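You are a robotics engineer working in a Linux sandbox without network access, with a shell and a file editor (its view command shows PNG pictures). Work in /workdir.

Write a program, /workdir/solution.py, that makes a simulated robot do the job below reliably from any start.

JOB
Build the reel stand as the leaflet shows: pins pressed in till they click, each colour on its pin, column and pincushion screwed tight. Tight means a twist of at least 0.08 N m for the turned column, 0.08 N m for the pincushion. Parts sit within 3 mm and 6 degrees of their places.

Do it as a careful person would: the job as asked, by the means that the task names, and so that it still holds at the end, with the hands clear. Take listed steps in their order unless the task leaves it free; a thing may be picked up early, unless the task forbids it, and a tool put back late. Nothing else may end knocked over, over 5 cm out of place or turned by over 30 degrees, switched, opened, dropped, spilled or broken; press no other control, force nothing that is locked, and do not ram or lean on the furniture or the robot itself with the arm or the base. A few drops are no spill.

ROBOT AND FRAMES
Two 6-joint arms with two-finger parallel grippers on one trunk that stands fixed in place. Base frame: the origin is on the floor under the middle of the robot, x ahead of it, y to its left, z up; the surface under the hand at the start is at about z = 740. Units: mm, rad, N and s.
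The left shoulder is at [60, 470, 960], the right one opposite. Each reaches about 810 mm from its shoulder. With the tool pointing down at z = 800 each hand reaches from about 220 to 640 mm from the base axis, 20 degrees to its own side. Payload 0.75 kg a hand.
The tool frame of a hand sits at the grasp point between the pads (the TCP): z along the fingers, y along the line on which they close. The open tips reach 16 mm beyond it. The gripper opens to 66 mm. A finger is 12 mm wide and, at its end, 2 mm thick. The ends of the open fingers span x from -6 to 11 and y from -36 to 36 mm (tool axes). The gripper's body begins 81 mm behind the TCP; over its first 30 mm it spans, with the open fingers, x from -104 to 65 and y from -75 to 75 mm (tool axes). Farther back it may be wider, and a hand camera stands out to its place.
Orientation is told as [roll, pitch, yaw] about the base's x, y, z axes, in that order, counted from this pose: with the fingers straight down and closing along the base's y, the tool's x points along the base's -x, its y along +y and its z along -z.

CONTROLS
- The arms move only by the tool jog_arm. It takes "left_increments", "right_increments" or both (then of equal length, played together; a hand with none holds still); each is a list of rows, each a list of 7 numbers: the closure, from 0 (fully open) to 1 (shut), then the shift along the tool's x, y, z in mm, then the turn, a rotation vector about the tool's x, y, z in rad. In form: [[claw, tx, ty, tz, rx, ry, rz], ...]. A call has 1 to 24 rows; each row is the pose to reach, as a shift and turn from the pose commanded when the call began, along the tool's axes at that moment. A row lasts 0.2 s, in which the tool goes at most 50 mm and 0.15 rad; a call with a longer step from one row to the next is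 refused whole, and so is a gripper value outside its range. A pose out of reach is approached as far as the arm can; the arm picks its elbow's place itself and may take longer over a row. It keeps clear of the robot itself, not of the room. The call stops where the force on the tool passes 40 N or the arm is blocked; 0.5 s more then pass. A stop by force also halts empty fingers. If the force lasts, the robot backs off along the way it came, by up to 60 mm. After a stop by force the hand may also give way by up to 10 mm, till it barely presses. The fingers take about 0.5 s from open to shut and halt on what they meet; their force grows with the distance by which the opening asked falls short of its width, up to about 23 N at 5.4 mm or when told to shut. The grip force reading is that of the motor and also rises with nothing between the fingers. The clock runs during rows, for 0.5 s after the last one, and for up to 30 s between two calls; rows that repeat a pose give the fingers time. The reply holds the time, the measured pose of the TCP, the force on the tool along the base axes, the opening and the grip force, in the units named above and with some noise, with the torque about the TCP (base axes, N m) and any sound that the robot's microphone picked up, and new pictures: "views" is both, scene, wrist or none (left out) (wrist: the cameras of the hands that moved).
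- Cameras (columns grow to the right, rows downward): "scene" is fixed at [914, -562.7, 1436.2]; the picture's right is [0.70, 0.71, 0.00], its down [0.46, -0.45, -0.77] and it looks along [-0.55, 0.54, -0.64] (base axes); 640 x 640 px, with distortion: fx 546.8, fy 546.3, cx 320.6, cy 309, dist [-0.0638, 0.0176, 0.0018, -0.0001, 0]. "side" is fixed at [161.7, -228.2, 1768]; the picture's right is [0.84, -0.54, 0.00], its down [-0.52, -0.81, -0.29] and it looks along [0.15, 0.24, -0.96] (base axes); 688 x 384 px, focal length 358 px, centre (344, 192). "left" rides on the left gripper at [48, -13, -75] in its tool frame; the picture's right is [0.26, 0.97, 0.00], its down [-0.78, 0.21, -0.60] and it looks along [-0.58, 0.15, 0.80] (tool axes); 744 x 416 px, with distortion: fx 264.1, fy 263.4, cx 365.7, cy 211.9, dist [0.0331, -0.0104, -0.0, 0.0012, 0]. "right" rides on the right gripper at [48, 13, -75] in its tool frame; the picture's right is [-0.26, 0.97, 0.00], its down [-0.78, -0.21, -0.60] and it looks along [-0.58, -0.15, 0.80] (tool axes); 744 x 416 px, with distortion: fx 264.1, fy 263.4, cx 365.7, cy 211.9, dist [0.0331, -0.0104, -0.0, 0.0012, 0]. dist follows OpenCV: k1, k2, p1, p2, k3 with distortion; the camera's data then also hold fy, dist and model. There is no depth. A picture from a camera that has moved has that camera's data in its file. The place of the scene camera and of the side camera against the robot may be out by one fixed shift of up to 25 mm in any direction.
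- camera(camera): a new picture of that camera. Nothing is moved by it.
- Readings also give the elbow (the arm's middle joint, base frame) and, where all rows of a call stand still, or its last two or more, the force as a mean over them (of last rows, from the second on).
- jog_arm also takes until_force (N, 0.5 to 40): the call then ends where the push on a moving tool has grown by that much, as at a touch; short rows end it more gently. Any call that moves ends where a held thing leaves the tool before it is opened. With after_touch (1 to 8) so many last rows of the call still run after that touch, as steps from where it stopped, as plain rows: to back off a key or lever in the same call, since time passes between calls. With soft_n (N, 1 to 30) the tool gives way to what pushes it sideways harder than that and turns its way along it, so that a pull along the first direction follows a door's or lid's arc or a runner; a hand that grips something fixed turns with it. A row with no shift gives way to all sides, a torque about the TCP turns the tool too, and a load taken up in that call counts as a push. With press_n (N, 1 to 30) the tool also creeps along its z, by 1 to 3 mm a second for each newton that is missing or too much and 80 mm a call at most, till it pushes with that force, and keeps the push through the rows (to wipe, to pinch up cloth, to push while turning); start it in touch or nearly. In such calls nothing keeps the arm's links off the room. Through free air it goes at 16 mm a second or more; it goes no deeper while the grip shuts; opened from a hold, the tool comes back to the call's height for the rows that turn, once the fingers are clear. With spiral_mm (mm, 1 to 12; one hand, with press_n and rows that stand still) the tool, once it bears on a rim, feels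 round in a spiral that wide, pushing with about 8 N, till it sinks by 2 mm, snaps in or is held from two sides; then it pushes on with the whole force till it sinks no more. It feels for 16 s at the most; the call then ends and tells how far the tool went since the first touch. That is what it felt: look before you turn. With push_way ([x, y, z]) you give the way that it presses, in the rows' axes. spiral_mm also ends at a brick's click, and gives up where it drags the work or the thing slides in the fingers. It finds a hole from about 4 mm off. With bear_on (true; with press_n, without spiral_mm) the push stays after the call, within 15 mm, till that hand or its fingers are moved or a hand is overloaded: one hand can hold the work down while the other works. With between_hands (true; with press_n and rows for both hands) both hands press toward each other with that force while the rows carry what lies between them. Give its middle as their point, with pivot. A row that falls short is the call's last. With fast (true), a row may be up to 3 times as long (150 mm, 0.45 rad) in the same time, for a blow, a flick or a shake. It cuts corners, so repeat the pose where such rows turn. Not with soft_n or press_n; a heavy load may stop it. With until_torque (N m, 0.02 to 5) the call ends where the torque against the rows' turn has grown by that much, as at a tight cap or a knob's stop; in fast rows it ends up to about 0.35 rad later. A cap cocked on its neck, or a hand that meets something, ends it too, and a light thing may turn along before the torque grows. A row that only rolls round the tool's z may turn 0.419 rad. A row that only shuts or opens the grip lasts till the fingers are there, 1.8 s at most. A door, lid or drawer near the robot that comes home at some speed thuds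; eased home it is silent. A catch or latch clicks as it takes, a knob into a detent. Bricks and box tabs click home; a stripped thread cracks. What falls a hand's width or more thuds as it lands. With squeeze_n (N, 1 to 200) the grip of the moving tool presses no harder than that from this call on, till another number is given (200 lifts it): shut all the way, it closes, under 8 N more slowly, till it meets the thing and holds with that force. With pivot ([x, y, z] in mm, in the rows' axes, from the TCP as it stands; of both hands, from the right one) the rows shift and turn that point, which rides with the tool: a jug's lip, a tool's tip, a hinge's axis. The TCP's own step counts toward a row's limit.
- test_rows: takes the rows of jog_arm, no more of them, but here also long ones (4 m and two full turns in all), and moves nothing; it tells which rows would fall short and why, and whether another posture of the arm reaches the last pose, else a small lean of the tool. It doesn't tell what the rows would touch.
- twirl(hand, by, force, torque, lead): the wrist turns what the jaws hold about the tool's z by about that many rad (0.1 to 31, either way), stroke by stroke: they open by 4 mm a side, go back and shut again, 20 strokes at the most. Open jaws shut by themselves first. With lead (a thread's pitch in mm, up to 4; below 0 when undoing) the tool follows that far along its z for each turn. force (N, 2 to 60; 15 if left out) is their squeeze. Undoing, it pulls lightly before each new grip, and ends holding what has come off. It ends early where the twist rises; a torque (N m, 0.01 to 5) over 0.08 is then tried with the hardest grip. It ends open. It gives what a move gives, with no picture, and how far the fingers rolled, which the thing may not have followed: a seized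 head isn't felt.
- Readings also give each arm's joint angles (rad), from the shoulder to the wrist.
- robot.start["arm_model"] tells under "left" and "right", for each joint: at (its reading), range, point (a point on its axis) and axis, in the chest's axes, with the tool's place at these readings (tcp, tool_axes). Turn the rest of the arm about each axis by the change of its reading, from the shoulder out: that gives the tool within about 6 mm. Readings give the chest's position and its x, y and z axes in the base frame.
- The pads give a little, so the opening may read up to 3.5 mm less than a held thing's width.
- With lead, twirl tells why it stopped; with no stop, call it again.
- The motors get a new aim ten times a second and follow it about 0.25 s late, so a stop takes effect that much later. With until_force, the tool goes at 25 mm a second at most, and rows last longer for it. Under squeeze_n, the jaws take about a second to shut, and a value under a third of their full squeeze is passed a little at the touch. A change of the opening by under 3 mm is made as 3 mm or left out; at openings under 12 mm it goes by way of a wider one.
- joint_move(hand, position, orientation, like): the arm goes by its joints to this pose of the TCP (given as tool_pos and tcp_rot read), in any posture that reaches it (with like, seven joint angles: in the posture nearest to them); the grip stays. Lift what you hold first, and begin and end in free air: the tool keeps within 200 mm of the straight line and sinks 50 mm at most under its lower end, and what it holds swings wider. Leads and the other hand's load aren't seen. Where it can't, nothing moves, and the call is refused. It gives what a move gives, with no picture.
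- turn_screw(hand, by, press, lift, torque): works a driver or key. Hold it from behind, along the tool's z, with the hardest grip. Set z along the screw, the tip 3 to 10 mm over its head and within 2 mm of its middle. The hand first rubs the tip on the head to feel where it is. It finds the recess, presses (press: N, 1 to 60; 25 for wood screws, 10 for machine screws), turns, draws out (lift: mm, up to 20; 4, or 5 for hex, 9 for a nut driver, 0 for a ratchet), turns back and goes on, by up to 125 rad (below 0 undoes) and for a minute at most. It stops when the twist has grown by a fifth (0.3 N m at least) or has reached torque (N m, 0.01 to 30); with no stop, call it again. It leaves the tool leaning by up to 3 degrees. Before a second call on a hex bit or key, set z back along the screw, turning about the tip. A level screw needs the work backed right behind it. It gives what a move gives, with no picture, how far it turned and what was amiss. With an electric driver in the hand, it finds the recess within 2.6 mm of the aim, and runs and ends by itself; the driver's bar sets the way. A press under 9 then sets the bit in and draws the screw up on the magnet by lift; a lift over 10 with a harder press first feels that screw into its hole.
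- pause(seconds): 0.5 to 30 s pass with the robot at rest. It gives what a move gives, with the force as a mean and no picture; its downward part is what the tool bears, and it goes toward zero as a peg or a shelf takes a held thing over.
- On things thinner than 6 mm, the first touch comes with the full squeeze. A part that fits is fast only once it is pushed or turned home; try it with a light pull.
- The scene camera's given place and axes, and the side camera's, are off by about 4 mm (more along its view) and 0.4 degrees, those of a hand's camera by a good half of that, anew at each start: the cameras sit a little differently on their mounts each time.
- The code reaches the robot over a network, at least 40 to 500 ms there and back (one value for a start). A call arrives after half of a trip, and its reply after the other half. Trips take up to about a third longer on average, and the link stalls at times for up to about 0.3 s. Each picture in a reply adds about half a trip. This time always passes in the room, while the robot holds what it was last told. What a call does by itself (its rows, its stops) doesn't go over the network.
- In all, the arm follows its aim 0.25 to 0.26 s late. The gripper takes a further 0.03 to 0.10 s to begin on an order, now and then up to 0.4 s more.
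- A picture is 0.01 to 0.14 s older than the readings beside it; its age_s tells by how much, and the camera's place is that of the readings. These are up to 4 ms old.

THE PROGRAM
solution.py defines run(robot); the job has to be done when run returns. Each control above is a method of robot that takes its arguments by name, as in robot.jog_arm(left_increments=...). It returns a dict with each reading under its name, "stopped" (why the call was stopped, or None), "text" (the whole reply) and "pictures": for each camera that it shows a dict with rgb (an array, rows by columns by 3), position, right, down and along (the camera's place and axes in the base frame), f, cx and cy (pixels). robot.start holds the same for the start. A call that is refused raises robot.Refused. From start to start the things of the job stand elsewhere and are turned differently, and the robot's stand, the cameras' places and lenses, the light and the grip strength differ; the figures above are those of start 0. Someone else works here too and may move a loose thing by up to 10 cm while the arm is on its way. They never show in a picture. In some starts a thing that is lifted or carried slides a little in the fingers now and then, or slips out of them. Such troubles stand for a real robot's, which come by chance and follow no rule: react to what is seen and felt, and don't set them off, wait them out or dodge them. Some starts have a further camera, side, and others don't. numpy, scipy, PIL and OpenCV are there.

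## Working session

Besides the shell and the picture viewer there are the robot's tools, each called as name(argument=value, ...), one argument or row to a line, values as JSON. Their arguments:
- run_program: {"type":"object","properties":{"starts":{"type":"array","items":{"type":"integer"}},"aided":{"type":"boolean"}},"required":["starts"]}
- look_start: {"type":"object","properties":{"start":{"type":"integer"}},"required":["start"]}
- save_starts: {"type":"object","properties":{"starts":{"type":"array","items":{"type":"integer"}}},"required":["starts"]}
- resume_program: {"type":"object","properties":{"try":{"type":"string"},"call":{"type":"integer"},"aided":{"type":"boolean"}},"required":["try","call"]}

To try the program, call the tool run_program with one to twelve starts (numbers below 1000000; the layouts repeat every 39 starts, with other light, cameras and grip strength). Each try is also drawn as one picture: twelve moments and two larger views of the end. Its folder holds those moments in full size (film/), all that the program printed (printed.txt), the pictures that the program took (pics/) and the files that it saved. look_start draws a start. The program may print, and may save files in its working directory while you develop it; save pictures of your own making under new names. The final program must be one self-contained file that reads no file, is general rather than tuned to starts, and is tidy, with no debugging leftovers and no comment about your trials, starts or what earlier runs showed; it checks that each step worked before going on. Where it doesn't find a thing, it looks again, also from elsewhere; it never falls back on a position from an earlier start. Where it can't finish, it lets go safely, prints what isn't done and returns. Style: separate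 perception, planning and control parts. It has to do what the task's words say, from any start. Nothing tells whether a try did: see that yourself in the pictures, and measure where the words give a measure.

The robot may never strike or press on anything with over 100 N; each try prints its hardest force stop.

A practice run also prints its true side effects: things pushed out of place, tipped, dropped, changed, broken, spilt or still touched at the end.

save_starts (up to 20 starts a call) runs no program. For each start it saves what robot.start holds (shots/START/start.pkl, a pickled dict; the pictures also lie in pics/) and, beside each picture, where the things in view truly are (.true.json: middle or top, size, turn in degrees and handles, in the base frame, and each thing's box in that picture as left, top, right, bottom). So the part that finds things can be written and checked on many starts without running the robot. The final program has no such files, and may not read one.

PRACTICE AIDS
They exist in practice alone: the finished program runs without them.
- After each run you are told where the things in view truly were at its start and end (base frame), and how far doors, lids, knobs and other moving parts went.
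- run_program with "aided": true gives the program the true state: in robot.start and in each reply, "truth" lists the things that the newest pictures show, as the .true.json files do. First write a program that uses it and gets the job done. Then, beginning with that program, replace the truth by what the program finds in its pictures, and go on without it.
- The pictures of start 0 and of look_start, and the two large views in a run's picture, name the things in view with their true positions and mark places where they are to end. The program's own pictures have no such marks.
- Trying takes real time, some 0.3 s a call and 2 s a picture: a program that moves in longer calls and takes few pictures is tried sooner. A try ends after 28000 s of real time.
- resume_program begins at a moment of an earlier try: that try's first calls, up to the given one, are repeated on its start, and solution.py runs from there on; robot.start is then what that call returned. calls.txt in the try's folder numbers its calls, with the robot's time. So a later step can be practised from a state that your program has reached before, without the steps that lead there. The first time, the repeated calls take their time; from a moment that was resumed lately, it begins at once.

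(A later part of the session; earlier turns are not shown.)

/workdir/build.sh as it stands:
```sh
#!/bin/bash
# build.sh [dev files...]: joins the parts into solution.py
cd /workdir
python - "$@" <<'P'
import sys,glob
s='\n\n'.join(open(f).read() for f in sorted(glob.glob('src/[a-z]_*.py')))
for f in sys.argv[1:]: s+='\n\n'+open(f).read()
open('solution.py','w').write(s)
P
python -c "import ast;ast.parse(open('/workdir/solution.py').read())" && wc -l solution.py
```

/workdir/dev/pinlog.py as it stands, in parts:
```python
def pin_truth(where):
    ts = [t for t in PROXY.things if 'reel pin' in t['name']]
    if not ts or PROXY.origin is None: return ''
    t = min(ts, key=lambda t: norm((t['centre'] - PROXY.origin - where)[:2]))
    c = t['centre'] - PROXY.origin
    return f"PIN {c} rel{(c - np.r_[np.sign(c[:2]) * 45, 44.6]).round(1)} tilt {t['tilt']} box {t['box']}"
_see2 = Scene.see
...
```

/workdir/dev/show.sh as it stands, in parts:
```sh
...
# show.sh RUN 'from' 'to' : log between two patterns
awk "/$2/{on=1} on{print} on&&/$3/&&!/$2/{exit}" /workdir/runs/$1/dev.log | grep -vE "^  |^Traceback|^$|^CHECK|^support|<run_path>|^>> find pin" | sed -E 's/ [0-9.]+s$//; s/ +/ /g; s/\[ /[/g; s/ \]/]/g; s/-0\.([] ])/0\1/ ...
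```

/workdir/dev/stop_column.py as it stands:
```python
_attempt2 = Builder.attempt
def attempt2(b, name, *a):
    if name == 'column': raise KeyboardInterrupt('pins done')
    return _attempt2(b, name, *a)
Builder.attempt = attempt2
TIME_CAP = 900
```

```bash
cd /workdir && sed -i "s/ box {t\['box'\]}//" dev/pinlog.py && ./build.sh dev/hook.py dev/pinlog.py dev/stop_column.py; for s in 273 284 304; do diff <(head -45 runs/023_start$s/calls.txt | cut -d' ' -f1,4) <(head -45 runs/025_start$s/calls.txt| cut -d' ' -f1,4) | head -5; done; paste runs/023_start304/calls.txt runs/025_start304/calls.txt | sed -n 15,47p
```

```text
2473 solution.py
39,45d38
< 39 jog_arm
< 40 jog_arm
< 41 jog_arm
< 42 jog_arm
15 74.5 s jog_arm	15 69.7 s jog_arm
16 77.2 s jog_arm	16 72.3 s jog_arm
17 79.6 s jog_arm	17 74.8 s jog_arm
18 82.1 s jog_arm	18 76.2 s jog_arm
19 84.4 s jog_arm	19 78.5 s jog_arm
20 85.9 s jog_arm	20 80.6 s jog_arm
21 88.2 s jog_arm	21 83.9 s jog_arm
22 90.3 s jog_arm	22 86.3 s jog_arm
23 93.6 s jog_arm	23 88.7 s jog_arm
24 96.1 s jog_arm	24 91.0 s jog_arm
25 98.5 s jog_arm	25 93.3 s jog_arm
26 100.6 s jog_arm	26 94.9 s jog_arm
27 102.7 s jog_arm	27 96.6 s jog_arm
28 104.4 s jog_arm	28 98.7 s jog_arm
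29 106.1 s jog_arm	29 101.2 s jog_arm
30 107.7 s jog_arm	30 103.6 s jog_arm
31 109.4 s jog_arm	31 105.3 s jog_arm
32 111.1 s jog_arm	32 107.0 s jog_arm
33 112.8 s jog_arm	33 109.1 s jog_arm
34 115.0 s jog_arm	34 111.7 s jog_arm
35 121.1 s jog_arm	35 114.1 s jog_arm
36 126.0 s jog_arm	36 116.2 s jog_arm
37 128.7 s jog_arm	37 118.3 s jog_arm
38 131.1 s jog_arm	38 120.3 s jog_arm
39 132.6 s jog_arm	39 122.0 s jog_arm
40 134.7 s jog_arm	40 123.7 s jog_arm
41 136.8 s jog_arm	41 125.4 s jog_arm
42 139.8 s jog_arm	42 127.0 s jog_arm
43 142.2 s jog_arm	43 128.7 s jog_arm
44 144.7 s jog_arm	44 130.4 s jog_arm
45 146.8 s jog_arm	45 132.7 s jog_arm
46 148.9 s jog_arm	46 138.7 s jog_arm
47 150.6 s jog_arm	47 143.6 s jog_arm
```

run_program(
  starts=[273,284,304,302],
  aided=true,
)

```text
start 273: the program ran to its end; ended at 521 s after 207 calls; force stops 0; side effects: none; picture: runs/026_start273/film.png
truly, at the start (base frame, mm): large reel middle [309.0, 161.0, 767.0], turned 120.0 degrees; large reel middle [301.0, 302.0, 765.0], turned -172.0 degrees; large reel middle [395.0, 175.0, 767.0], turned 174.0 degrees; large reel middle [507.0, 265.0, 767.0], turned 70.0 degrees; small reel middle [306.0, -334.0, 760.0], turned -174.0 degrees; small reel middle [438.0, -345.0, 760.0], turned 123.0 degrees; small reel middle [324.0, -229.0, 760.0], turned 71.0 degrees; upper tier middle [326.0, -454.0, 765.0], turned -4.0 degrees; silver thimble middle [506.0, -259.0, 757.0], turned 94.0 degrees; reel pin middle [543.0, 225.0, 774.0], turned -90.0 degrees; reel pin middle [543.0, 170.0, 774.0], turned -90.0 degrees; reel pin middle [543.0, 115.0, 774.0], turned -90.0 degrees; reel pin middle [543.0, 60.0, 774.0], turned -90.0 degrees; turned column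 middle [548.0, -230.0, 807.0], turned -90.0 degrees; pincushion middle [344.0, -21.0, 766.0], turned 93.0 degrees; stand parts board middle [448.0, -90.0, 749.0], turned -90.0 degrees
truly, at the end (base frame, mm): large reel middle [309.0, 161.0, 767.0], turned 120.0 degrees; large reel middle [301.0, 302.0, 765.0], turned -172.0 degrees; large reel middle [395.0, 175.0, 767.0], turned 174.0 degrees; large reel middle [507.0, 265.0, 767.0], turned 70.0 degrees; small reel middle [306.0, -334.0, 760.0], turned -174.0 degrees; small reel middle [438.0, -345.0, 760.0], turned 123.0 degrees; small reel middle [324.0, -229.0, 760.0], turned 71.0 degrees; upper tier middle [326.0, -454.0, 765.0], turned -4.0 degrees; silver thimble middle [506.0, -259.0, 757.0], turned 94.0 degrees; reel pin middle [449.0, -45.0, 791.0], turned -78.0 degrees; reel pin middle [449.0, -135.0, 791.0], turned -132.0 degrees; reel pin middle [539.0, -135.0, 791.0], turned -136.0 degrees; reel pin middle [539.0, -45.0, 790.0], turned -26.0 degrees; turned column middle [548.0, -230.0, 807.0], turned -90.0 degrees; pincushion middle [344.0, -21.0, 766.0], turned 93.0 degrees; stand foot middle [494.0, -90.0, 760.0], turned -90.0 degrees
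pin for the green reel: the pin did not click
~~~~~~~~^^^^^^^
  File "solution.py", line 2285, in run
    builder.build()
    ~~~~~~~~~~~~~^^
  File "solution.py", line 2274, in build
    worked = self.attempt(name, self.steps()[name], not worked)
  File "solution.py", line 2470, in attempt2
    if name == 'column': raise KeyboardInterrupt('pins done')
                         ^^^^^^^^^^^^^^^^^^^^^^^^^^^^^^^^^^^^
KeyboardInterrupt: pins done

start 284: the program ran to its end; ended at 578 s after 247 calls; force stops 0; side effects: none; picture: runs/026_start284/film.png
truly, at the start (base frame, mm): large reel middle [425.0, 127.0, 767.0], turned -146.0 degrees; large reel middle [485.0, 107.0, 767.0], turned 6.0 degrees; large reel middle [300.0, 150.0, 767.0], turned 165.0 degrees; large reel middle [446.0, 190.0, 767.0], turned 20.0 degrees; small reel middle [405.0, -334.0, 760.0], turned -115.0 degrees; small reel middle [525.0, -303.0, 760.0], turned 113.0 degrees; small reel middle [298.0, -202.0, 760.0], turned -107.0 degrees; upper tier middle [489.0, -409.0, 765.0], turned 95.0 degrees; silver thimble middle [429.0, -275.0, 757.0], turned 17.0 degrees; reel pin middle [543.0, 225.0, 774.0], turned -90.0 degrees; reel pin middle [543.0, 170.0, 774.0], turned -90.0 degrees; reel pin middle [543.0, 115.0, 774.0], turned -90.0 degrees; reel pin middle [543.0, 60.0, 774.0], turned -90.0 degrees; turned column middle [548.0, -230.0, 807.0], turned -90.0 degrees; pincushion middle [361.0, -106.0, 766.0], turned -3.0 degrees; stand parts board middle [448.0, -90.0, 749.0], turned -90.0 degrees
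truly, at the end (base frame, mm): large reel middle [425.0, 127.0, 767.0], turned -146.0 degrees; large reel middle [485.0, 107.0, 767.0], turned 6.0 degrees; large reel middle [300.0, 150.0, 767.0], turned 165.0 degrees; large reel middle [446.0, 190.0, 767.0], turned 20.0 degrees; small reel middle [405.0, -334.0, 760.0], turned -115.0 degrees; small reel middle [525.0, -303.0, 760.0], turned 113.0 degrees; small reel middle [298.0, -202.0, 760.0], turned -107.0 degrees; upper tier middle [489.0, -409.0, 765.0], turned 95.0 degrees; silver thimble middle [429.0, -275.0, 757.0], turned 17.0 degrees; reel pin middle [543.0, 225.0, 774.0], turned -90.0 degrees; reel pin middle [543.0, 170.0, 774.0], turned -90.0 degrees; reel pin middle [539.0, -135.0, 791.0], turned -137.0 degrees; reel pin middle [538.0, -47.0, 792.0], turned -49.0 degrees; turned column middle [548.0, -230.0, 807.0], turned -90.0 degrees; pincushion middle [361.0, -106.0, 766.0], turned -3.0 degrees; teal stitched napkin middle [636.0, 502.0, 741.0], its own corners [[768.0, 380.0, 741.0], [759.0, 624.0, 742.0], [513.0, 618.0, 741.0], [521.0, 374.0, 743.0]], 100% lying open
pin for the green reel: the pin did not click
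pin for the green reel: the pin did not click
pin for the green reel: the pin did not click
pin for the green reel: the pin did not click
pin for the green reel: the pin did not click
pin for the green reel: the pin did not click
pin for the green reel: the pin did not click
pin for the green reel: the pin 3 is not where it was
Not done: pin for the green reel, pin for the yellow reel, pin for the red reel, column, blue reel, green reel, yellow reel, red reel, check of the large reels, upper tier, turn of the bare tier, orange reel, purple reel, pink reel, thimble, turn of the loaded tier, pincushion, check of the whole

start 304: the program ran to its end; ended at 643 s after 266 calls; force stops 0; side effects: none; picture: runs/026_start304/film.png
truly, at the start (base frame, mm): large reel middle [426.0, 90.0, 767.0], turned 13.0 degrees; large reel middle [509.0, 193.0, 767.0], turned 47.0 degrees; large reel middle [345.0, 204.0, 767.0], turned -142.0 degrees; large reel middle [415.0, 243.0, 767.0], turned 4.0 degrees; small reel middle [492.0, -458.0, 760.0], turned 169.0 degrees; small reel middle [326.0, -372.0, 754.0], turned -76.0 degrees; small reel middle [342.0, 15.0, 760.0], turned -23.0 degrees; upper tier middle [637.0, -347.0, 765.0], turned -42.0 degrees; silver thimble middle [533.0, -228.0, 757.0], turned -175.0 degrees; reel pin middle [593.0, 225.0, 774.0], turned -90.0 degrees; reel pin middle [593.0, 170.0, 774.0], turned -90.0 degrees; reel pin middle [593.0, 115.0, 774.0], turned -90.0 degrees; reel pin middle [593.0, 60.0, 774.0], turned -90.0 degrees; turned column middle [598.0, -230.0, 807.0], turned -90.0 degrees; pincushion middle [396.0, -97.0, 766.0], turned -10.0 degrees; stand parts board middle [498.0, -90.0, 749.0],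 turned -90.0 degrees
truly, at the end (base frame, mm): large reel middle [426.0, 90.0, 767.0], turned 13.0 degrees; large reel middle [509.0, 193.0, 767.0], turned 47.0 degrees; large reel middle [345.0, 204.0, 767.0], turned -142.0 degrees; large reel middle [415.0, 243.0, 767.0], turned 4.0 degrees; small reel middle [492.0, -458.0, 760.0], turned 169.0 degrees; small reel middle [326.0, -372.0, 754.0], turned -76.0 degrees; small reel middle [342.0, 15.0, 760.0], turned -22.0 degrees; upper tier middle [637.0, -347.0, 765.0], turned -42.0 degrees; silver thimble middle [533.0, -228.0, 757.0], turned -175.0 degrees; reel pin middle [499.0, -44.0, 791.0], turned -180.0 degrees; reel pin middle [499.0, -134.0, 791.0], turned 165.0 degrees; reel pin middle [589.0, -44.0, 791.0], turned -22.0 degrees; reel pin middle [589.0, -134.0, 791.0], turned -136.0 degrees; turned column middle [598.0, -230.0, 807.0], turned -90.0 degrees; pincushion middle [396.0, -97.0, 766.0], turned -10.0 degrees; stand foot middle [544.0, -89.0, 760.0], turned -90.0 degrees
pin for the green reel: the pin did not click
pin for the green reel: the pin did not click
pin for the green reel: the pin did not click
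pin for the green reel: the pin did not click
pin for the green reel: the pin did not click
pin for the green reel: the pin 3 is not where it was
~~~~~~~~^^^^^^^
  File "solution.py", line 2285, in run
    builder.build()
    ~~~~~~~~~~~~~^^
  File "solution.py", line 2274, in build
    worked = self.attempt(name, self.steps()[name], not worked)
  File "solution.py", line 2470, in attempt2
    if name == 'column': raise KeyboardInterrupt('pins done')
                         ^^^^^^^^^^^^^^^^^^^^^^^^^^^^^^^^^^^^
KeyboardInterrupt: pins done

start 302: the program ran to its end; ended at 903 s after 324 calls; force stops 0; side effects: none; picture: runs/026_start302/film.png
truly, at the start (base frame, mm): large reel middle [343.0, 182.0, 767.0], turned 89.0 degrees; large reel middle [440.0, 311.0, 767.0], turned 150.0 degrees; large reel middle [379.0, 315.0, 767.0], turned -105.0 degrees; large reel middle [331.0, -57.0, 767.0], turned 119.0 degrees; small reel middle [320.0, -403.0, 760.0], turned -76.0 degrees; small reel middle [396.0, -357.0, 760.0], turned -172.0 degrees; small reel middle [400.0, -186.0, 760.0], turned -159.0 degrees; upper tier middle [505.0, -379.0, 765.0], turned -77.0 degrees; silver thimble middle [299.0, 59.0, 757.0], turned 110.0 degrees; reel pin middle [543.0, 275.0, 774.0], turned -90.0 degrees; reel pin middle [543.0, 220.0, 774.0], turned -90.0 degrees; reel pin middle [543.0, 165.0, 774.0], turned -90.0 degrees; reel pin middle [543.0, 110.0, 774.0], turned -90.0 degrees; turned column middle [548.0, -180.0, 807.0], turned -90.0 degrees; pincushion middle [453.0, 99.0, 766.0], turned -141.0 degrees; stand parts board middle [448.0, -40.0, 749.0], turned -90.0 degrees
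truly, at the end (base frame, mm): large reel middle [343.0, 182.0, 767.0], turned 89.0 degrees; large reel middle [440.0, 311.0, 767.0], turned 150.0 degrees; large reel middle [379.0, 315.0, 767.0], turned -106.0 degrees; large reel middle [331.0, -57.0, 767.0], turned 119.0 degrees; small reel middle [320.0, -403.0, 760.0], turned -76.0 degrees; small reel middle [396.0, -357.0, 760.0], turned -173.0 degrees; small reel middle [400.0, -186.0, 760.0], turned -159.0 degrees; upper tier middle [505.0, -379.0, 765.0], turned -77.0 degrees; silver thimble middle [299.0, 59.0, 757.0], turned 110.0 degrees; reel pin middle [448.0, -85.0, 791.0], turned 180.0 degrees; reel pin middle [539.0, 5.0, 791.0], turned -167.0 degrees; reel pin middle [447.0, -5.0, 775.0], turned -85.0 degrees; reel pin middle [538.0, -85.0, 791.0], turned 180.0 degrees; turned column middle [548.0, -180.0, 807.0], turned -90.0 degrees; pincushion middle [453.0, 99.0, 766.0], turned -141.0 degrees; stand foot middle [494.0, -40.0, 760.0], turned -91.0 degrees
pin for the blue reel: the pin 3 does not go in
pin for the blue reel: the pin 3 does not go in
pin for the red reel: the pin did not click
pin for the red reel: the pin 3 is not where it was
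pin for the red reel: no grip brings the pin 3 to its place
pin for the red reel: no grip brings the pin 3 to its place
pin for the red reel: no grip brings the pin 3 to its place
pin for the red reel: the pin 3 is not where it was
pin for the red reel: the fingers missed the pin 3
lf.robot, control)(**arguments))
               ~~~~~~~~~~~~~~~~~~~~~~~~~~~~^^^^^^^^^^^^^
  File "solution.py", line 2315, in call
    if s.last['time'] > globals().get('TIME_CAP', 3000) or os.path.exists('/workdir/STOP'): raise KeyboardInterrupt('cap')
                                                                                            ^^^^^^^^^^^^^^^^^^^^^^^^^^^^^^
KeyboardInterrupt: cap
```

```bash
cd /workdir; awk '/pin for the blue/{on=1} on' runs/026_start284/dev.log | grep -vE "^Traceback|^$|^CHECK|^support|<run_path>|^>> find pin|^  [A-Za-z ]*File|^    [a-z~^]" | sed -E 's/ [0-9.]+s$//; s/ +/ /g; s/\[ /[/g; s/ \]/]/g' | cut -c1-170 | awk '/sink pin/{c++} c>=2' | head -190
```

```text
>> sink pin 4 miss[0.24 -0.4 1.14] entry 8.6
>> relax pad[-43.1 42.3 43.9] open 19.6
#40 t131 withdraw l err[0.8 -1.5 0.5] F[5 -7 -2] open19.6
>> plan pin 4 cost 2.1 right pitch 5 to [45.55 -45.28 16.14]
#41 t138 travel l err[-0. -0.9 0.8] F[2 -1 0] open19.6
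#42 t142 travel r err[-2.5 1.2 -1.8] F[-5 -5 0] open20.0
#42 see r q0.77 n533 tool[0.3 -0.5 -0.9] base[0.4 -0.1]
 PIN [-45. 45. 46.] rel[0. 0. 1.4] tilt 0
#43 t145 approach r err[-1.3 -0.6 -1.8] F[-5 -4 1] open20.0
#43 see r q0.75 n590 tool[0.2 -0.3 0.3] base[0.5 -0.2]
 PIN [-45. 45. 46.] rel[0. 0. 1.4] tilt 0
#44 t148 approach r err[0.3 0.1 0.9] F[-4 -3 1] open20.0
#44 see r q0.74 n571 tool[-0. 0.1 -0.] base[0.5 -0.2]
 PIN [-45. 45. 46.] rel[0. 0. 1.4] tilt 0
#45 see r q0.73 n457 tool[0. -0. -0.2] base[0.5 -0.3]
 PIN [-45. 44. 46.] rel[0. -1. 1.4] tilt 0
#46 t151 pick r err[1.9 1.6 1.3] F[4 5 -1] open4.6
#47 t154 pick r err[-0.1 -0.9 -3.4] F[0 0 -2] open4.6
#47 see r q0.76 n415 tool[-0.1 0.4 0.] base[0.5 -0.2] | held err[0.4 0.2 -1.2] tilt 0/1 yaw -15/-107
REFIT track_load pin 4 d[0. -0. 1.5] [0. 0. 0.] err[0.4 0.1 0.3] tilt 0/1 yaw -15/-107
>> plan_put cost 0.1 pitch 5 arc 0
#48 t157 travel r err[2.8 -1.1 -0.6] F[-2 -1 0] open4.6
#48 see r q0.81 n336 tool[-0.1 -0.1 0.5] base[-0. 0.1] | held err[0.2 0.5 0.] tilt 0/1 yaw -45/-137
#49 t159 approach r err[-0.2 0.7 -0.2] F[0 -1 2] open4.6
#49 see r q0.78 n292 tool[-0. 0. -0.] base[-0.1 0.1] | held err[0.6 -0.3 -0.1] tilt 0/1 yaw -45/-137
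#50 t162 approach r err[0.3 0.1 0.9] F[1 0 1] open4.6
>> line_up miss[0.24 0.16 12.46] offset[0. 0.]
#51 t164 new r err[0.2 -0.2 0.4] F[1 0 2] open4.6
>> lower False tips[44.9 -45.2 42.6] lag 0.4
#52 t165 new r err[0.4 -0.1 -0.] F[-2 -1 2] open4.6
>> lower False tips[45.2 -45.1 39.2] lag -0.0
#53 t167 new r err[0.1 -0.4 -1.1] F[-2 -2 1] open4.6
>> lower False tips[44.9 -45.4 35.1] lag -1.1
#54 t169 new r err[0.4 -0.2 1.7] F[0 0 5] open4.6
>> lower True tips[45.2 -45.2 34.9] lag 1.7
>> sink pin 4 miss[0.19 -0.38 1.25] entry 8.6
>> relax pad[44.8 -45.3 40.] open 19.6
#56 t173 withdraw r err[-0.4 -1.6 -3.3] F[2 0 -2] open19.6
#56 see r q0.76 n415 tool[-0.4 0.3 -0.] base[-0.1 0.]
 PIN [45. -45. 46.] rel[0. 0. 1.4] tilt 0
#56 see r q0.77 n415 tool[-0.1 0. -0.] base[-0.2 0.]
 PIN [45. -45. 46.] rel[0. 0. 1.4] tilt 0
PRESS right top[44.8 -45. 73.] z[0.08 0.04 -1.] y[-0.5 0.87 0.] cost 0.2
#57 t175 travel r err[-1.3 -1.8 -2.5] F[-7 -5 0] open0.0
#57 see r q0.80 n479 tool[0.3 0.2 -0.2] base[-0.2 0.1]
 PIN [45. -45. 46.] rel[0. 0. 1.4] tilt 0
#58 t178 approach r err[-0.5 0.1 -0.8] F[1 0 1] open0.0
#59 t179 new r err[0.6 0.8 1.1] F[2 2 6] open0.0
>> lower False tips[45.4 -44.2 74.1] lag 1.1
#60 t181 new r err[1.3 1.3 4.3] F[2 2 7] open0.0
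>> lower True tips[46.1 -43.7 74.3] lag 4.3
#61 push -10 tips[46. -44.7 73.9] F[3 3 9]
#62 jog_arm !!! None snap
#62 push -14 tips[44.1 -45.1 73.] F[0 1 12]
#63 push 0 tips[44.6 -45.2 73.2] F[2 1 1]
#64 t188 press_home r err[-1.5 -1.3 -3.] F[-1 0 -2] open0.0
#64 see r q0.81 n488 tool[0.1 0.1 0.1] base[-0.1 0.]
 PIN [45. -45. 45.] rel[0. 0. 0.4] tilt 0
========== pin for the green reel t188 cpu41
>> plan pin 1 cost 3.8 left pitch 35 to [45.08 44.86 15.99]
>> plan pin 2 cost 3.8 left pitch 35 to [45.08 44.86 15.99]
>> plan pin 3 cost 3.7 left pitch 35 to [45.08 44.86 15.99]
>> plan pin 3 cost 3.7 left pitch 35 to [45.08 44.86 15.99]
#65 t194 travel r err[-1.2 0.8 -0.1] F[2 1 0] open0.0
#66 t200 travel l err[0.4 0.3 -1.3] F[-6 4 1] open19.6
#66 see l q0.93 n328 tool[-0.4 -0.2 0.8] base[-0.1 -1.]
#67 t202 approach l err[-0.5 1.8 -1.8] F[-3 3 2] open19.6
#67 see l q0.90 n270 tool[0.2 0. 0.1] base[-0.1 -1.6]
#68 t205 approach l err[-1.2 -0.4 -0.3] F[-5 4 2] open19.6
#68 see l q0.91 n266 tool[0.1 0. -0.2] base[0. -2.]
#69 t207 approach l err[0.5 -0.1 0.2] F[-6 5 1] open19.6
#69 see l q0.91 n265 tool[-0. 0.1 0.1] base[0.1 -2.2]
#70 see l q0.95 n185 tool[-0.1 -0.2 0.1] base[0.2 -1.9]
#71 t211 pick l err[-0.9 0. -1.5] F[0 0 -3] open4.6
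#72 t213 pick l err[-0.4 0.7 -3.] F[1 0 -2] open4.6
#72 see l q0.95 n300 tool[0.2 -0.4 0.2] base[-0.1 -1.] | held err[0.3 0.3 -0.3] tilt 0/1 yaw -0/-90
>> plan_put cost 1.1 pitch 35 arc 0
#73 t217 travel l err[-3.5 -0.4 -1.1] F[-4 5 1] open4.6
#73 see l q0.80 n380 tool[-0.5 0.3 -0.8] base[0.1 -0.5] | held err[-0.2 0.1 0.2] tilt 0/1 yaw 45/-45
#74 t220 approach l err[-0.4 -1. 1.2] F[0 0 1] open4.6
#74 see l q0.75 n376 tool[0.1 -0. -0.1] base[0.1 -0.3] | held err[-0.1 0.5 0.2] tilt 0/0 yaw 45/-45
#75 t222 approach l err[-1.2 0.3 -2.] F[-5 7 2] open4.6
#76 t224 approach l err[0.3 0.3 -2.2] F[-6 6 1] open4.6
#77 t226 approach l err[1. -0.1 0.5] F[2 0 0] open4.6
>> line_up miss[1.05 -0.15 12.14] offset[0. 0.]
#78 t228 new l err[0.1 0. -0.5] F[0 -1 2] open4.6
>> lower False tips[47.9 42. 43.8] lag -0.5
#79 t230 new l err[0.3 0. 0.9] F[-2 3 3] open4.6
>> lower False tips[48.1 42. 42.2] lag 0.9
#80 t232 new l err[0. -0.1 2.9] F[0 0 2] open4.6
>> lower True tips[47.9 41.8 41.3] lag 2.9
>> sink pin 3 miss[0.33 -0.09 5.54] entry 8.6
#81 t234 put l err[0.4 0.1 3.4] F[5 -5 -2] open4.6
#81 see l q0.83 n403 tool[-0.2 -0. 0.] base[0.1 -0.4] | held err[-0.7 0.7 -0.5] tilt 0/0 yaw 45/-45
#82 t237 approach l err[0.5 0.3 0.4] F[-4 5 1] open4.6
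#82 see l q0.76 n370 tool[0.3 0.1 0.2] base[0.1 -0.4] | held err[-0.8 0.1 -0.3] tilt 0/1 yaw 45/-45
#83 t239 approach l err[-0.3 1.1 -1.5] F[-5 6 1] open4.6
#84 t241 approach l err[0.1 0.4 -1.3] F[-6 7 2] open4.6
>> line_up miss[-0.75 0.69 10.3] offset[-0.77 0.24]
#85 t243 new l err[0.4 0.3 0.1] F[2 -2 1] open4.6
>> lower False tips[47.6 42.3 44.4] lag 0.1
#86 t245 new l err[0.5 0.1 2.8] F[-2 0 2] open4.6
>> lower True tips[47.7 42.1 44.1] lag 2.8
>> sink pin 3 miss[-0.28 0.39 8.41] entry 8.6
#87 t247 put l err[-0.2 0.2 -0.1] F[0 0 -2] open4.6
#87 see l q0.83 n389 tool[-0.2 -0. -0.1] base[0.1 -0.3] | held err[-0.3 0.8 -0.1] tilt 0/1 yaw 45/-45
#88 t250 approach l err[-0.6 2.1 -1.6] F[2 -1 0] open4.6
#88 see l q0.74 n369 tool[0.1 0.2 0.1] base[0.1 -0.3] | held err[-0.1 -0. 0.5] tilt 0/1 yaw 45/-45
#89 t252 approach l err[0.6 -0.4 0.9] F[-3 4 1] open4.6
#90 t254 approach l err[0.5 0.2 0.2] F[-3 3 2] open4.6
#91 t256 approach l err[-0.9 -0.7 -1.6] F[2 -2 1] open4.6
#92 t259 approach l err[0.3 0.4 -0.6] F[2 -2 0] open4.6
>> line_up miss[-0.24 -0.43 10.96] offset[-0.73 -0.85]
#93 t260 new l err[0.3 -0.7 1.3] F[-1 0 2] open4.6
>> lower False tips[47.5 40.3 45.6] lag 1.3
#94 t262 new l err[0.8 -1.5 4.2] F[-2 2 5] open4.6
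>> lower True tips[48.1 39.5 45.5] lag 4.2
>> sink pin 3 miss[-0.41 -1.78 9.8] entry 8.6
#95 t264 put l err[-0.8 -0.1 0.3] F[2 -3 -2] open4.6
#95 see l q0.82 n390 tool[-0.1 -0.2 0.1] base[0. -0.4] | held err[-0.7 0.3 -0.5] tilt 0/1 yaw 45/-45
#96 t267 approach l err[0.1 0.2 -0.7] F[-3 4 1] open4.6
#96 see l q0.75 n371 tool[-0.1 0.2 -0.1] base[0.1 -0.4] | held err[-0. 0.1 -0.7] tilt 0/1 yaw 44/-45
#97 t269 approach l err[-0.6 0.7 -0.1] F[-3 3 1] open4.6
#98 t272 approach l err[-0.3 -0.7 0.3] F[-4 4 1] open4.6
#99 t274 approach l err[-1. 0.9 -1.2] F[-5 6 1] open4.6
#100 t276 approach l err[-0.7 0.3 -0.6] F[-5 6 1] open4.6
>> line_up miss[-1.93 0.52 10.97] offset[-1.12 0.04]
#101 t278 new l err[0.4 -1.5 1.8] F[0 -2 1] open4.6
>> lower False tips[47.3 40.3 46.1] lag 1.8
#102 t279 new l err[0.7 -1.5 4.2] F[-3 4 3] open4.6
>> lower True tips[47.6 40.3 45.5] lag 4.2
>> sink pin 3 miss[-0.55 -1.62 9.78] entry 8.6
#103 t281 put l err[0.2 -1. 3.1] F[4 -6 -2] open4.6
#103 see l q0.83 n400 tool[0.1 -0.3 0.] base[0.1 -0.4] | held err[-0.5 0.2 0.3] tilt 1/0 yaw 44/-45
#104 t284 approach l err[0.3 0.6 0.] F[-5 5 1] open4.6
#104 see l q0.77 n371 tool[0.2 0.3 -0.3] base[0. -0.3] | held err[-0.8 0.6 -0.1] tilt 0/1 yaw 44/-45
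#105 t287 approach l err[1.6 -1.5 2.2] F[3 -2 0] open4.6
#106 t289 approach l err[-0.5 0.9 -2.] F[-6 6 1] open4.6
#107 t291 approach l err[0.3 0.8 -0.4] F[-5 7 0] open4.6
>> line_up miss[-1.16 1.91 11.24] offset[-1.45 1.05]
#108 t293 new l err[0.6 0. 0.5] F[0 0 2] open4.6
>> lower False tips[47.1 42.9 44.8] lag 0.5
#109 t294 new l err[0.8 -0.3 3.1] F[-5 6 2] open4.6
>> lower True tips[47.3 42.6 44.4] lag 3.1
>> sink pin 3 miss[-0.68 0.96 8.66] entry 8.6
#110 t297 put l err[-0.6 -0.1 -0.] F[1 -2 -3] open4.6
#110 see l q0.81 n391 tool[-0. -0.1 0.2] base[0. -0.4] | held err[-0.5 0.5 0.2] tilt 0/1 yaw 45/-45
#111 t299 approach l err[-0.4 1.1 -0.5] F[-5 7 2] open4.6
#111 see l q0.76 n370 tool[-0. 0.1 -0.1] base[0.1 -0.3] | held err[0. 0.2 -0.5] tilt 0/1 yaw 45/-45
#112 t302 approach l err[1.4 -0.8 3.3] F[1 0 1] open4.6
#113 t304 approach l err[-0.5 0.1 -1.] F[-3 4 0] open4.6
#114 t306 approach l err[-1.1 0.5 -2.] F[-5 6 2] open4.6
#115 t308 approach l err[0.3 -0.4 -0.3] F[-6 7 1] open4.6
>> line_up miss[0.59 0.07 11.29] offset[0.39 0.37]
#116 t310 new l err[0.3 -0.8 0.2] F[0 0 3] open4.6
>> lower False tips[48.5 41.5 44.6] lag 0.2
#117 t312 new l err[1. -1.4 2.9] F[2 -2 6] open4.6
>> lower True tips[49.4 40.8 44.3] lag 2.9
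>> sink pin 3 miss[0.58 -0.54 8.53] entry 8.6
#118 t314 put l err[-1.3 -0.3 0.5] F[0 0 -2] open4.6
#118 see l q0.82 n393 tool[-0.1 -0.2 0.2] base[0.1 -0.3] | held err[-0.1 0.1 -0.2] tilt 0/3 yaw 44/-44
#119 t317 approach l err[0.3 -1.4 4.6] F[-1 2 1] open4.6
#119 see l q0.79 n373 tool[-0. 0.1 -0.2] base[0.1 -0.4] | held err[-0.8 -0.1 -0.4] tilt 0/3 yaw 45/-44
#120 t319 approach l err[-0.7 0.5 -1.4] F[-6 6 1] open4.6
#121 t321 approach l err[-0.1 -1.3 1.8] F[2 -2 0] open4.6
#122 t324 approach l err[-1. 0.1 -0.1] F[-6 6 0] open4.6
#123 t326 approach l err[-1. 0.9 -1.2] F[-5 5 1] open4.6
>> line_up miss[-0.61 2.76 10.36] offset[0.6 1.74]
#124 t328 new l err[-0.4 -0.5 0.9] F[-2 3 2] open4.6
>> lower False tips[48.1 42.9 45.2] lag 0.9
#125 t329 new l err[-0.2 -1.5 2.6] F[-5 4 4] open4.6
>> lower False tips[48.3 41.9 44.] lag 2.6
#126 t331 new l err[-0.1 -1.5 3.] F[0 -2 2] open4.6
>> lower False tips[48.4 41.9 41.4] lag 3.0
#127 t333 new l err[-0.1 -1.5 2.2] F[-1 3 2] open4.6
>> lower False tips[48.5 41.8 37.6] lag 2.2
#128 t334 new l err[-0.2 -1.8 4.2] F[-2 2 3] open4.6
>> lower False tips[48.4 41.5 36.6] lag 4.2
#129 t336 new l err[0. -2.1 7.] F[-7 7 7] open4.6
>> lower True tips[48.6 41.2 36.4] lag 7.0
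>> sink pin 3 miss[0.47 -0.52 0.61] entry 8.6
>> relax pad[46.4 43.1 42.1] open 19.6
#131 t340 withdraw l err[1.2 0.2 3.2] F[6 -6 -2] open19.6
#131 see l q0.80 n403 tool[-0.1 0.3 -0.1] base[0.2 -0.4]
 PIN [45. 45. 46.] rel[0. 0. 1.4] tilt 0
#131 see l q0.80 n402 tool[-0. 0. -0.] base[0.1 -0.3]
 PIN [45. 45. 46.] rel[0. 0. 1.4] tilt 0
PRESS right top[45.4 44.5 73.] z[0.24 0.24 -0.94] y[-0.71 0.71 0.] cost 1.3
#133 t347 travel l err[-0.3 -0.4 0.7] F[2 -1 0] open19.6
#134 t352 travel r err[-2.2 -1.2 -1.6] F[-7 -5 1] open0.0
```

```bash
cd /workdir && cat > dev/pl.sh <<'E'
#!/bin/bash
# pl.sh RUN 'from-regex' lines
awk "/$2/{on=1} on" /workdir/runs/$1/dev.log | grep -vE "^Traceback|^$|^CHECK|^support|<run_path>|^>> find pin|^  [A-Za-z ]*File|^    [a-z~^]|^ +[~^]+| new [lr] " | sed -E 's/ [0-9.]+s$//; s/ +/ /g; s/\[ /[/g; s/ \]/]/g; s/PIN \[[^]]*\] //' | cut -c1-170 | head -$3
E
chmod +x dev/pl.sh; dev/pl.sh 026_start284 '^#133 ' 135
```

```text
#133 t347 travel l err[-0.3 -0.4 0.7] F[2 -1 0] open19.6
#134 t352 travel r err[-2.2 -1.2 -1.6] F[-7 -5 1] open0.0
#134 see r q0.86 n418 tool[-0.1 -0.4 -0.3] base[-0.1 -0.2]
 rel[0. 0. 1.4] tilt 0
#135 t355 approach r err[0.2 -0.7 1.2] F[1 0 2] open0.0
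>> lower False tips[46.4 44.5 74.6] lag 1.5
>> lower True tips[47.4 45.5 74.3] lag 4.2
#138 push -10 tips[46.5 44.1 72.2] F[4 2 10]
#139 push -14 tips[41.2 37.1 55.5] F[2 1 2]
#140 push 0 tips[48.4 43.4 67.] F[6 4 -2]
#141 t365 press_home r err[-1. 0.6 -2.6] F[0 0 -2] open0.0
#141 see r q0.85 n384 tool[-0.1 0. -0.2] base[-0.1 -0.2]
 rel[0. -1. 1.4] tilt 0
PRINT pin for the green reel: the pin did not click
========== pin for the green reel t365 cpu50
>> relax pad[43.1 44.6 100.7] open 14.0
#143 t369 retreat r err[-0.7 -0.6 -1.2] F[6 6 -1] open14.0
PRESS right top[45. 44.8 73.] z[0.33 0.09 -0.94] y[-0.26 0.97 0.] cost 1.6
#145 t373 travel r err[-1.5 -0.6 -2.9] F[-6 -6 -1] open0.0
#145 see r q0.84 n537 tool[-0. -0.4 -0.1] base[-0.1 -0.1]
 rel[0. -1. 1.4] tilt 0
#146 t375 approach r err[0.1 -0.3 -0.7] F[0 0 2] open0.0
>> lower False tips[47.1 45.7 74.9] lag 1.8
>> lower True tips[47.3 46. 74.9] lag 4.8
#149 push -10 tips[46.1 45.3 73.6] F[3 3 9]
#150 push -14 tips[44.1 43.4 71.8] F[-1 -1 11]
#151 push -18 tips[44.5 43.6 71.5] F[-4 -4 16]
#152 push -22 tips[44.4 43.9 71.3] F[2 3 21]
#153 push -26 tips[44.2 43.5 70.9] F[2 2 24]
#154 push -30 tips[43.2 42.2 70.] F[-3 -3 26]
#155 push -34 tips[43.2 42.1 69.9] F[-5 -6 30]
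#156 push -38 tips[43.5 42. 69.8] F[-1 -1 35]
#157 push 0 tips[44.6 43.3 73.] F[-2 -4 0]
#158 t395 press_home r err[-3. -0.9 -1.5] F[0 -1 -2] open0.0
#158 see r q0.82 n519 tool[0.3 0.3 0.4] base[-0. -0.2]
 rel[3. -1. 0.4] tilt 6
REFIT find_lean pin 3 d[0. -0. 0.1] [0.7 5.2 -0.] err[-0.5 0.5 -0.4] tilt 5/6 yaw 0/-37
PRINT pin for the green reel: the pin did not click
========== pin for the green reel t395 cpu51
>> relax pad[41.6 44.7 103.4] open 14.0
#160 t400 retreat r err[-0.5 -0.1 0.9] F[7 7 0] open14.0
PRESS right top[50.1 44.1 72.9] z[0.09 0.33 -0.94] y[-0.97 0.26 0.] cost 1.9
#162 t405 travel r err[-0.3 -1.3 -3.4] F[-8 -6 -1] open0.0
#162 see r q0.89 n277 tool[-0.4 0.4 0.1] base[-0.1 -0.1]
 rel[3. -1. 0.4] tilt 6
REFIT find_lean pin 3 d[0. -0. -0.] [0.8 5.3 -0.] err[-0.3 0.3 -0.6] tilt 5/6 yaw -0/-37
#163 t407 approach r err[0.1 -0.6 -0.2] F[2 0 2] open0.0
>> lower False tips[50.9 43.9 73.] lag 0.2
>> lower True tips[51.3 44.8 73.1] lag 3.3
#166 push -10 tips[50.8 44. 72.7] F[5 4 11]
#167 push -14 tips[45.9 35.6 51.1] F[1 0 1]
#168 push 0 tips[49.4 40.3 59.1] F[1 1 -2]
#169 t417 press_home r err[0.6 -1.7 -0.3] F[3 3 -3] open0.0
#169 see r q0.75 n278 tool[0. -0.1 -0.1] base[-0.2 0.1]
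 rel[1. 2. 0.4] tilt 6
REFIT find_lean pin 3 d[0. 0. 0.1] [-4.9 0.6 -0.] err[-0.6 0.3 -0.4] tilt 5/6 yaw -0/-36
PRINT pin for the green reel: the pin did not click
========== pin for the green reel t417 cpu51
>> relax pad[50.9 40.6 101.4] open 14.0
#171 t422 retreat r err[-1.6 0.3 0.2] F[10 6 1] open14.0
PRESS right top[45.7 49.8 73.] z[0.21 0.37 -0.91] y[-0.87 0.5 0.] cost 2.5
#173 t425 travel r err[0.4 -0.7 1.3] F[8 5 -1] open0.0
#173 see r q0.86 n312 tool[0.2 -0.2 -0.1] base[0. -0.1]
 rel[1. 2. 0.4] tilt 6
REFIT find_lean pin 3 d[0. 0. 0.1] [-4.8 0.5 -0.] err[-0.6 0.3 -0.4] tilt 5/6 yaw -0/-36
#174 t427 approach r err[-0.5 -1.3 -2.] F[-2 -2 1] open0.0
#175 t430 approach r err[0.6 0. 2.4] F[0 1 1] open0.0
>> lower False tips[46.1 49.3 73.4] lag 0.4
>> lower True tips[46.8 49.5 73.] lag 3.0
#178 push -10 tips[45.7 48.5 72.3] F[-1 -1 8]
#179 push -14 tips[46.1 48.6 72.1] F[2 2 15]
#180 push -18 tips[44.8 47. 71.4] F[-3 -2 18]
#181 push -22 tips[44.8 46.8 71.2] F[-1 -1 20]
#182 push -26 tips[44.9 46. 70.7] F[1 0 24]
#183 push -30 tips[44.7 45.4 70.] F[2 1 32]
#184 push -34 tips[39.9 38.7 56.5] F[1 0 0]
#185 push 0 tips[60.2 57.1 123.9] F[-1 0 -3]
#186 t448 press_home r err[11.5 4.8 61.4] F[-1 -1 -3] open0.0
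#186 see r q0.99 n176 tool[-0.1 0.2 -0.] base[0. -0.1]
 rel[1. 2. 0.4] tilt 7
PRINT pin for the green reel: the pin did not click
========== pin for the green reel t448 cpu52
>> relax pad[63.3 57.5 223.1] open 14.0
#188 t453 retreat r err[-2.9 -6.5 64.6] F[5 5 1] open14.0
PRESS right top[45.1 44.9 73.1] z[0.25 0.07 -0.97] y[0.26 -0.97 0.] cost 2.4
#191 t461 travel r err[-1.4 -1.5 -2.8] F[-7 -7 0] open0.0
#191 see r q0.79 n479 tool[-0.7 -0. -0.5] base[0.3 0.5]
 rel[1. 2. 0.4] tilt 7
REFIT find_lean pin 3 d[0. -0. -0.] [0.2 3.5 -0.] err[1.3 -1.8 -0.5] tilt 4/7 yaw -0/-37
#192 t464 approach r err[-1.9 -1.7 -4.1] F[-3 -2 1] open0.0
#193 t466 approach r err[-0.8 1.3 -1.3] F[2 2 1] open0.0
#194 t468 approach r err[1.9 1. 2.5] F[-1 0 1] open0.0
#195 t470 approach r err[0.5 0.4 0.9] F[2 1 1] open0.0
>> lower False tips[48.7 44.1 70.3] lag -2.7
>> lower True tips[49.2 44.4 70.2] lag 0.3
#198 push -10 tips[44.7 40.4 59.2] F[0 1 1]
#199 push 0 tips[48.9 43.7 69.2] F[-2 -3 -1]
#200 t479 press_home r err[0.9 0.1 -1.8] F[-6 -5 -1] open0.0
#200 see r q0.77 n484 tool[0. 0. 0.2] base[0.4 0.5]
 rel[1. 2. 0.4] tilt 7
PRINT pin for the green reel: the pin did not click
========== pin for the green reel t479 cpu52
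>> relax pad[49. 45.3 107.2] open 14.0
#202 t483 retreat r err[0.9 0.4 2.6] F[5 6 0] open14.0
PRESS right top[45.7 45.3 73.1] z[0.22 0.13 -0.97] y[-0.5 0.87 0.] cost 2.5
#205 t492 travel r err[-1.3 -1.5 -3.4] F[-7 -6 -1] open0.0
#205 see r q0.77 n517 tool[-0.2 -0.2 0.1] base[0.1 0.2]
 rel[1. 2. 0.4] tilt 7
REFIT find_lean pin 3 d[0. 0. 0.1] [-4.8 1.3 -0.] err[-0.3 0.6 -0.4] tilt 5/7 yaw -0/-37
#206 t494 approach r err[1.3 1.1 6.4] F[0 0 0] open0.0
#207 t497 approach r err[-1.8 -0.7 -3.1] F[8 8 0] open0.0
#208 t499 approach r err[-1.6 -0. 1.4] F[3 4 -1] open0.0
#209 t501 approach r err[1. 1.5 4.1] F[4 5 -1] open0.0
#210 t503 approach r err[1.4 -0.1 0.2] F[5 5 0] open0.0
#211 t505 approach r err[0.8 0.1 1.4] F[4 6 -1] open0.0
>> lower False tips[47.9 49.1 73.1] lag 0.1
>> lower True tips[48.2 49.2 73.1] lag 3.1
#214 push -10 tips[48.2 49. 73.] F[3 3 13]
#215 push -14 tips[47.3 48.1 72.7] F[-2 -1 15]
#216 push -18 tips[46.9 48.2 72.6] F[2 2 20]
#217 push -22 tips[42.8 29.1 34.7] F[2 -1 4]
#218 push 0 tips[44.7 40.5 57.6] F[3 2 -1]
#219 t518 press_home r err[-2.8 -1.6 -8.5] F[-7 -6 0] open0.0
#219 see r q0.77 n508 tool[0.1 0. 0.1] base[0.1 0.3]
 rel[0. 0. 1.4] tilt 1
REFIT find_lean pin 3 d[-0. 0. -0.1] [1.2 1.1 -0.] err[0.6 -0.2 -1.6] tilt 2/1 yaw 0/-46
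PRINT pin for the green reel: the pin did not click
========== pin for the green reel t518 cpu53
>> relax pad[41.6 46.1 85.3] open 14.0
#221 t523 retreat r err[-1.2 -1.3 -4.1] F[7 7 0] open14.0
PRESS right top[46.2 44.2 72.9] z[0.37 0.21 -0.91] y[-0.5 0.87 0.] cost 2.6
#223 t526 travel r err[-1.2 -0.3 1.3] F[6 6 -1] open0.0
#223 see r q0.81 n505 tool[0.2 -0.3 0.1] base[0.3 0.3]
 rel[0. 0. 1.4] tilt 0
#224 t528 approach r err[-1. -0.3 0.7] F[0 0 1] open0.0
```

```bash
cd /workdir && ls; ls v; ls runs | cut -d_ -f1 | uniq -c | tr '\n' ' '; for f in dev/x[1-6].py dev/e[12].py; do echo "--- $f"; head -c 700 $f; done
```

```text
build.sh
dev
mon.sh
pics
runs
shots
solution.py
src
start0
tools_m.py
v
a.png
a0.png
a1.png
a2.png
b.png
b_models_refined.py
ba2.pkl
found_015_start0.pkl
found_015_start4.pkl
found_015_start51.pkl
found_015_start64.pkl
found_016_start21.pkl
found_016_start39.pkl
found_016_start4.pkl
found_016_start47.pkl
found_016_start59.pkl
found_016_start64.pkl
found_016_start8.pkl
found_017_start2.pkl
found_017_start23.pkl
found_017_start42.pkl
found_017_start47.pkl
found_017_start51.pkl
found_017_start56.pkl
found_017_start59.pkl
found_017_start65.pkl
mon.txt
plain_ctx9.py
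plain_ctx9b.py
posed1.pkl
posed12.pkl
posed13.pkl
posed22.pkl
posed29.pkl
posed3.pkl
posed38.pkl
posed4.pkl
posed5.pkl
posed8.pkl
q1.txt
q2.txt
q3a.txt
q3b.txt
r1.txt
src_before_ctx3
src_before_ctx4
src_before_ctx5
src_before_ctx6
src_before_ctx7
src_before_ctx8
tk1.pkl
      1 003       1 004       1 005       4 006       6 007       2 008       2 009       2 010       1 011       1 012       4 013       3 014       4 015       7 016       8 017      12 019       6 020      12 021      12 022      12 023       4 025       4 026 --- dev/x1.py
def experiment(robot):
    variant = START() // 39
    b = Builder(robot); sc = b.scene
    sc.parts.remove(sc.thimble); sc.column.T = shift(55, -140); sc.column.cov = spread(1, .01)
    b.survey()
    checkpoint(b, 'survey')
    def tell(tag): say(tag, 'miss', b.miss(arm, seat()), 'tilt', np.degrees((arm.tool @ arm.in_hand)[:2, 2]), 'F', arm.reply.get(arm.name + '_mean force'), 'T', arm.reply[arm.name + '_ft_torque'], 'open', arm.opening, arm.reply[arm.name + '_grasp_force'])
    def truth(name): say('TRUE', [(t['centre'], t.get('tilt'), t.get('yaw')) for t in true_things(name)])
    def builtin(**k):
        arm.send([arm.aim] * 3, look=True, push_way=(arm.tool[:3, :3].T @ -UP).tolist(), *--- dev/x2.py
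def experiment(robot):
    arms = [Arm(robot, n, shift(493, -90, 746)) for n in ('left', 'right')]
    Q = [inverse(pose(rot(UP * -.6) @ rot((0, -.5, 0)) @ DOWN, (470, -330, -40))), inverse(pose(rot(UP * .5) @ rot((0, -.1, 0)) @ DOWN, (380, 150, -40)))]
    for a, q in zip(arms, Q): a.set_posture(q)
    data = []
    def go(tag, ds):
        k = {}
        for a, q in zip(arms, Q):
            P = [forward(q + d)[0] for d in ds]; S = [inv(a.command) @ T for T in P]; a.command = P[-1]
            k[a.name + '_increments'] = [np.r_[0, T[:3, 3], rotvec(T[:3, :3])].tolist() for T in S]
        r = robot.jog_arm(**k)
        for a in arms: a._read(r)
        data.append((tag, ds[-1], [a.q - q for--- dev/x3.py
def experiment(robot):
    arms = [Arm(robot, n, shift(493, -90, 746)) for n in ('left', 'right')]
    Q = [inverse(pose(rot(UP * -.6) @ rot((0, -.1, 0)) @ DOWN, (400, -400, -90))), inverse(pose(rot(UP * .5) @ rot((0, -.4, 0)) @ DOWN, (520, 200, -90)))]
    T0 = [forward(q)[0] for q in Q]
    out = open('data.pkl', 'wb')
    def jm(z):
        for a, T in zip(arms, T0):
            a.command = shift(z=z) @ T; T = a.shoulder @ a.command
            r = robot.joint_move(hand=a.name, position=T[:3, 3].tolist(), orientation=Rotation.from_matrix(T[:3, :3] @ DOWN).as_euler('xyz').tolist())
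        for a in arms: a._read(r)
    def jog(zs, **k):
        for a, T in zip(arms, T0):
            S = [i--- dev/x4.py
def seed(b):
    for part in (b.scene.column, b.scene.thimble):
        t = true_of(part, PROXY.first)
        if t and (part.T is None or norm(part.middle - t[0]) > 10) and t[1] < 5:
            say('SEEDED', part.name); part.T = shift(*t[0] - UP * part.height / 2)
def experiment(robot):
    b = Builder(robot); b.begin(); seed(b)
    steps = list(b.steps())
    for step in steps[:2] if START() // 39 % 2 == 0 else steps[4:5]: b.attempt(*step)
    checkpoint(b, 'end')
--- dev/x5.py
TRIES_AT_A_STEP, TIME_CAP = 3, 1200
def seed(b):
    for part in (b.scene.column, b.scene.thimble, b.scene.tier):
        t = true_of(part, PROXY.first)
        if t and (part.T is None or norm(part.middle - t[0]) > 10):
            say('SEEDED', part.name, t)
            if t[1] < 5: part.T = shift(*t[0] - UP * part.height / 2) @ spin(np.radians(t[2] + 90))
            else:
                picture = max(b.pictures, key=lambda p: p.shows(p.project(t[0])) * p.f / norm(t[0] - p.eye))
                part.T = settle(part, picture, b.scene.known(part), t[0] * (1, 1, 0))[1]; say(versus(part))
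def experiment(robot):
    b = Builder(robot); b.begin(); seed(b)
    steps = list(b.steps())
    for st--- dev/x6.py
TIME_CAP = 1300
def experiment(robot):
    b = Builder(robot); names = list(b.steps())
    k = names.index('upper tier')
    b.done |= set(names[k:] if START() // 39 % 2 == 0 else [n for n in names[2:k] if n != 'column'])
    b.build(); print('UNDONE', b.undone())
--- dev/e1.py
from ba import *
sys.path.insert(0,'/workdir'); from tools_m import montage
g,_=pickle.load(open('ba.pkl','rb'));ims=[];sh=[]
for s in range(39):
    st=pickle.load(open(f'/workdir/shots/{s}/start.pkl','rb'));C=centre(s)
    sh.append(np.r_[st['chest position'],st['arm_model']['left']['point'][1],st['arm_model']['right']['point'][1]])
    v=View(st['pictures']['scene']);B=fixed(g,C);T0=v.T.copy()
    sc=coarse(v,B,lambda b:True,span=.039);E=fit(v,B,np.diag(np.r_[[15]*3,[.02]*3]**2),reaches=(8,4,3))
    print(s,C[:2],round(sc,2),(E.good>.3).mean().round(2),(T0@inv(v.T)@np.r_[C,1])[:3]-C)
    X,Y=np.meshgrid(np.arange(400,-300,-3.),np.arange(520,-520,-3.),indexing='ij')
    im=v.sample(v.rgb,v--- dev/e2.py
from ba import *
sys.path.insert(0,'/workdir'); from tools_m import montage
g,poses=pickle.load(open('ba.pkl','rb'));out={'silver thimble':[],'pincushion':[]}
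for run,s in RUNS:
    C=centre(s)
    for i,h,p,l in frames(run):
        if (i,h) not in poses[run]: continue
        v=View(p);v.T=poses[run][i,h];m=dark_mask(v)
        for t in truth(s):
            if t['name'] not in out: continue
            cc=carry(inv(v.T),t['centre']);uv=v.pixels(cc);r=(16 if 'th' in t['name'] else 32)/cc[2]*v.f
            if cc[2]>30 and (uv>r*.6).all() and (uv<v.size-r*.6).all() and not m[int(uv[1]),int(uv[0])]:
                d=unit(cc);x=unit(np.cross(v.T[:3,:3].T@[0,0,-1.],d));y=np.cross(d,x);k=(16 i
```

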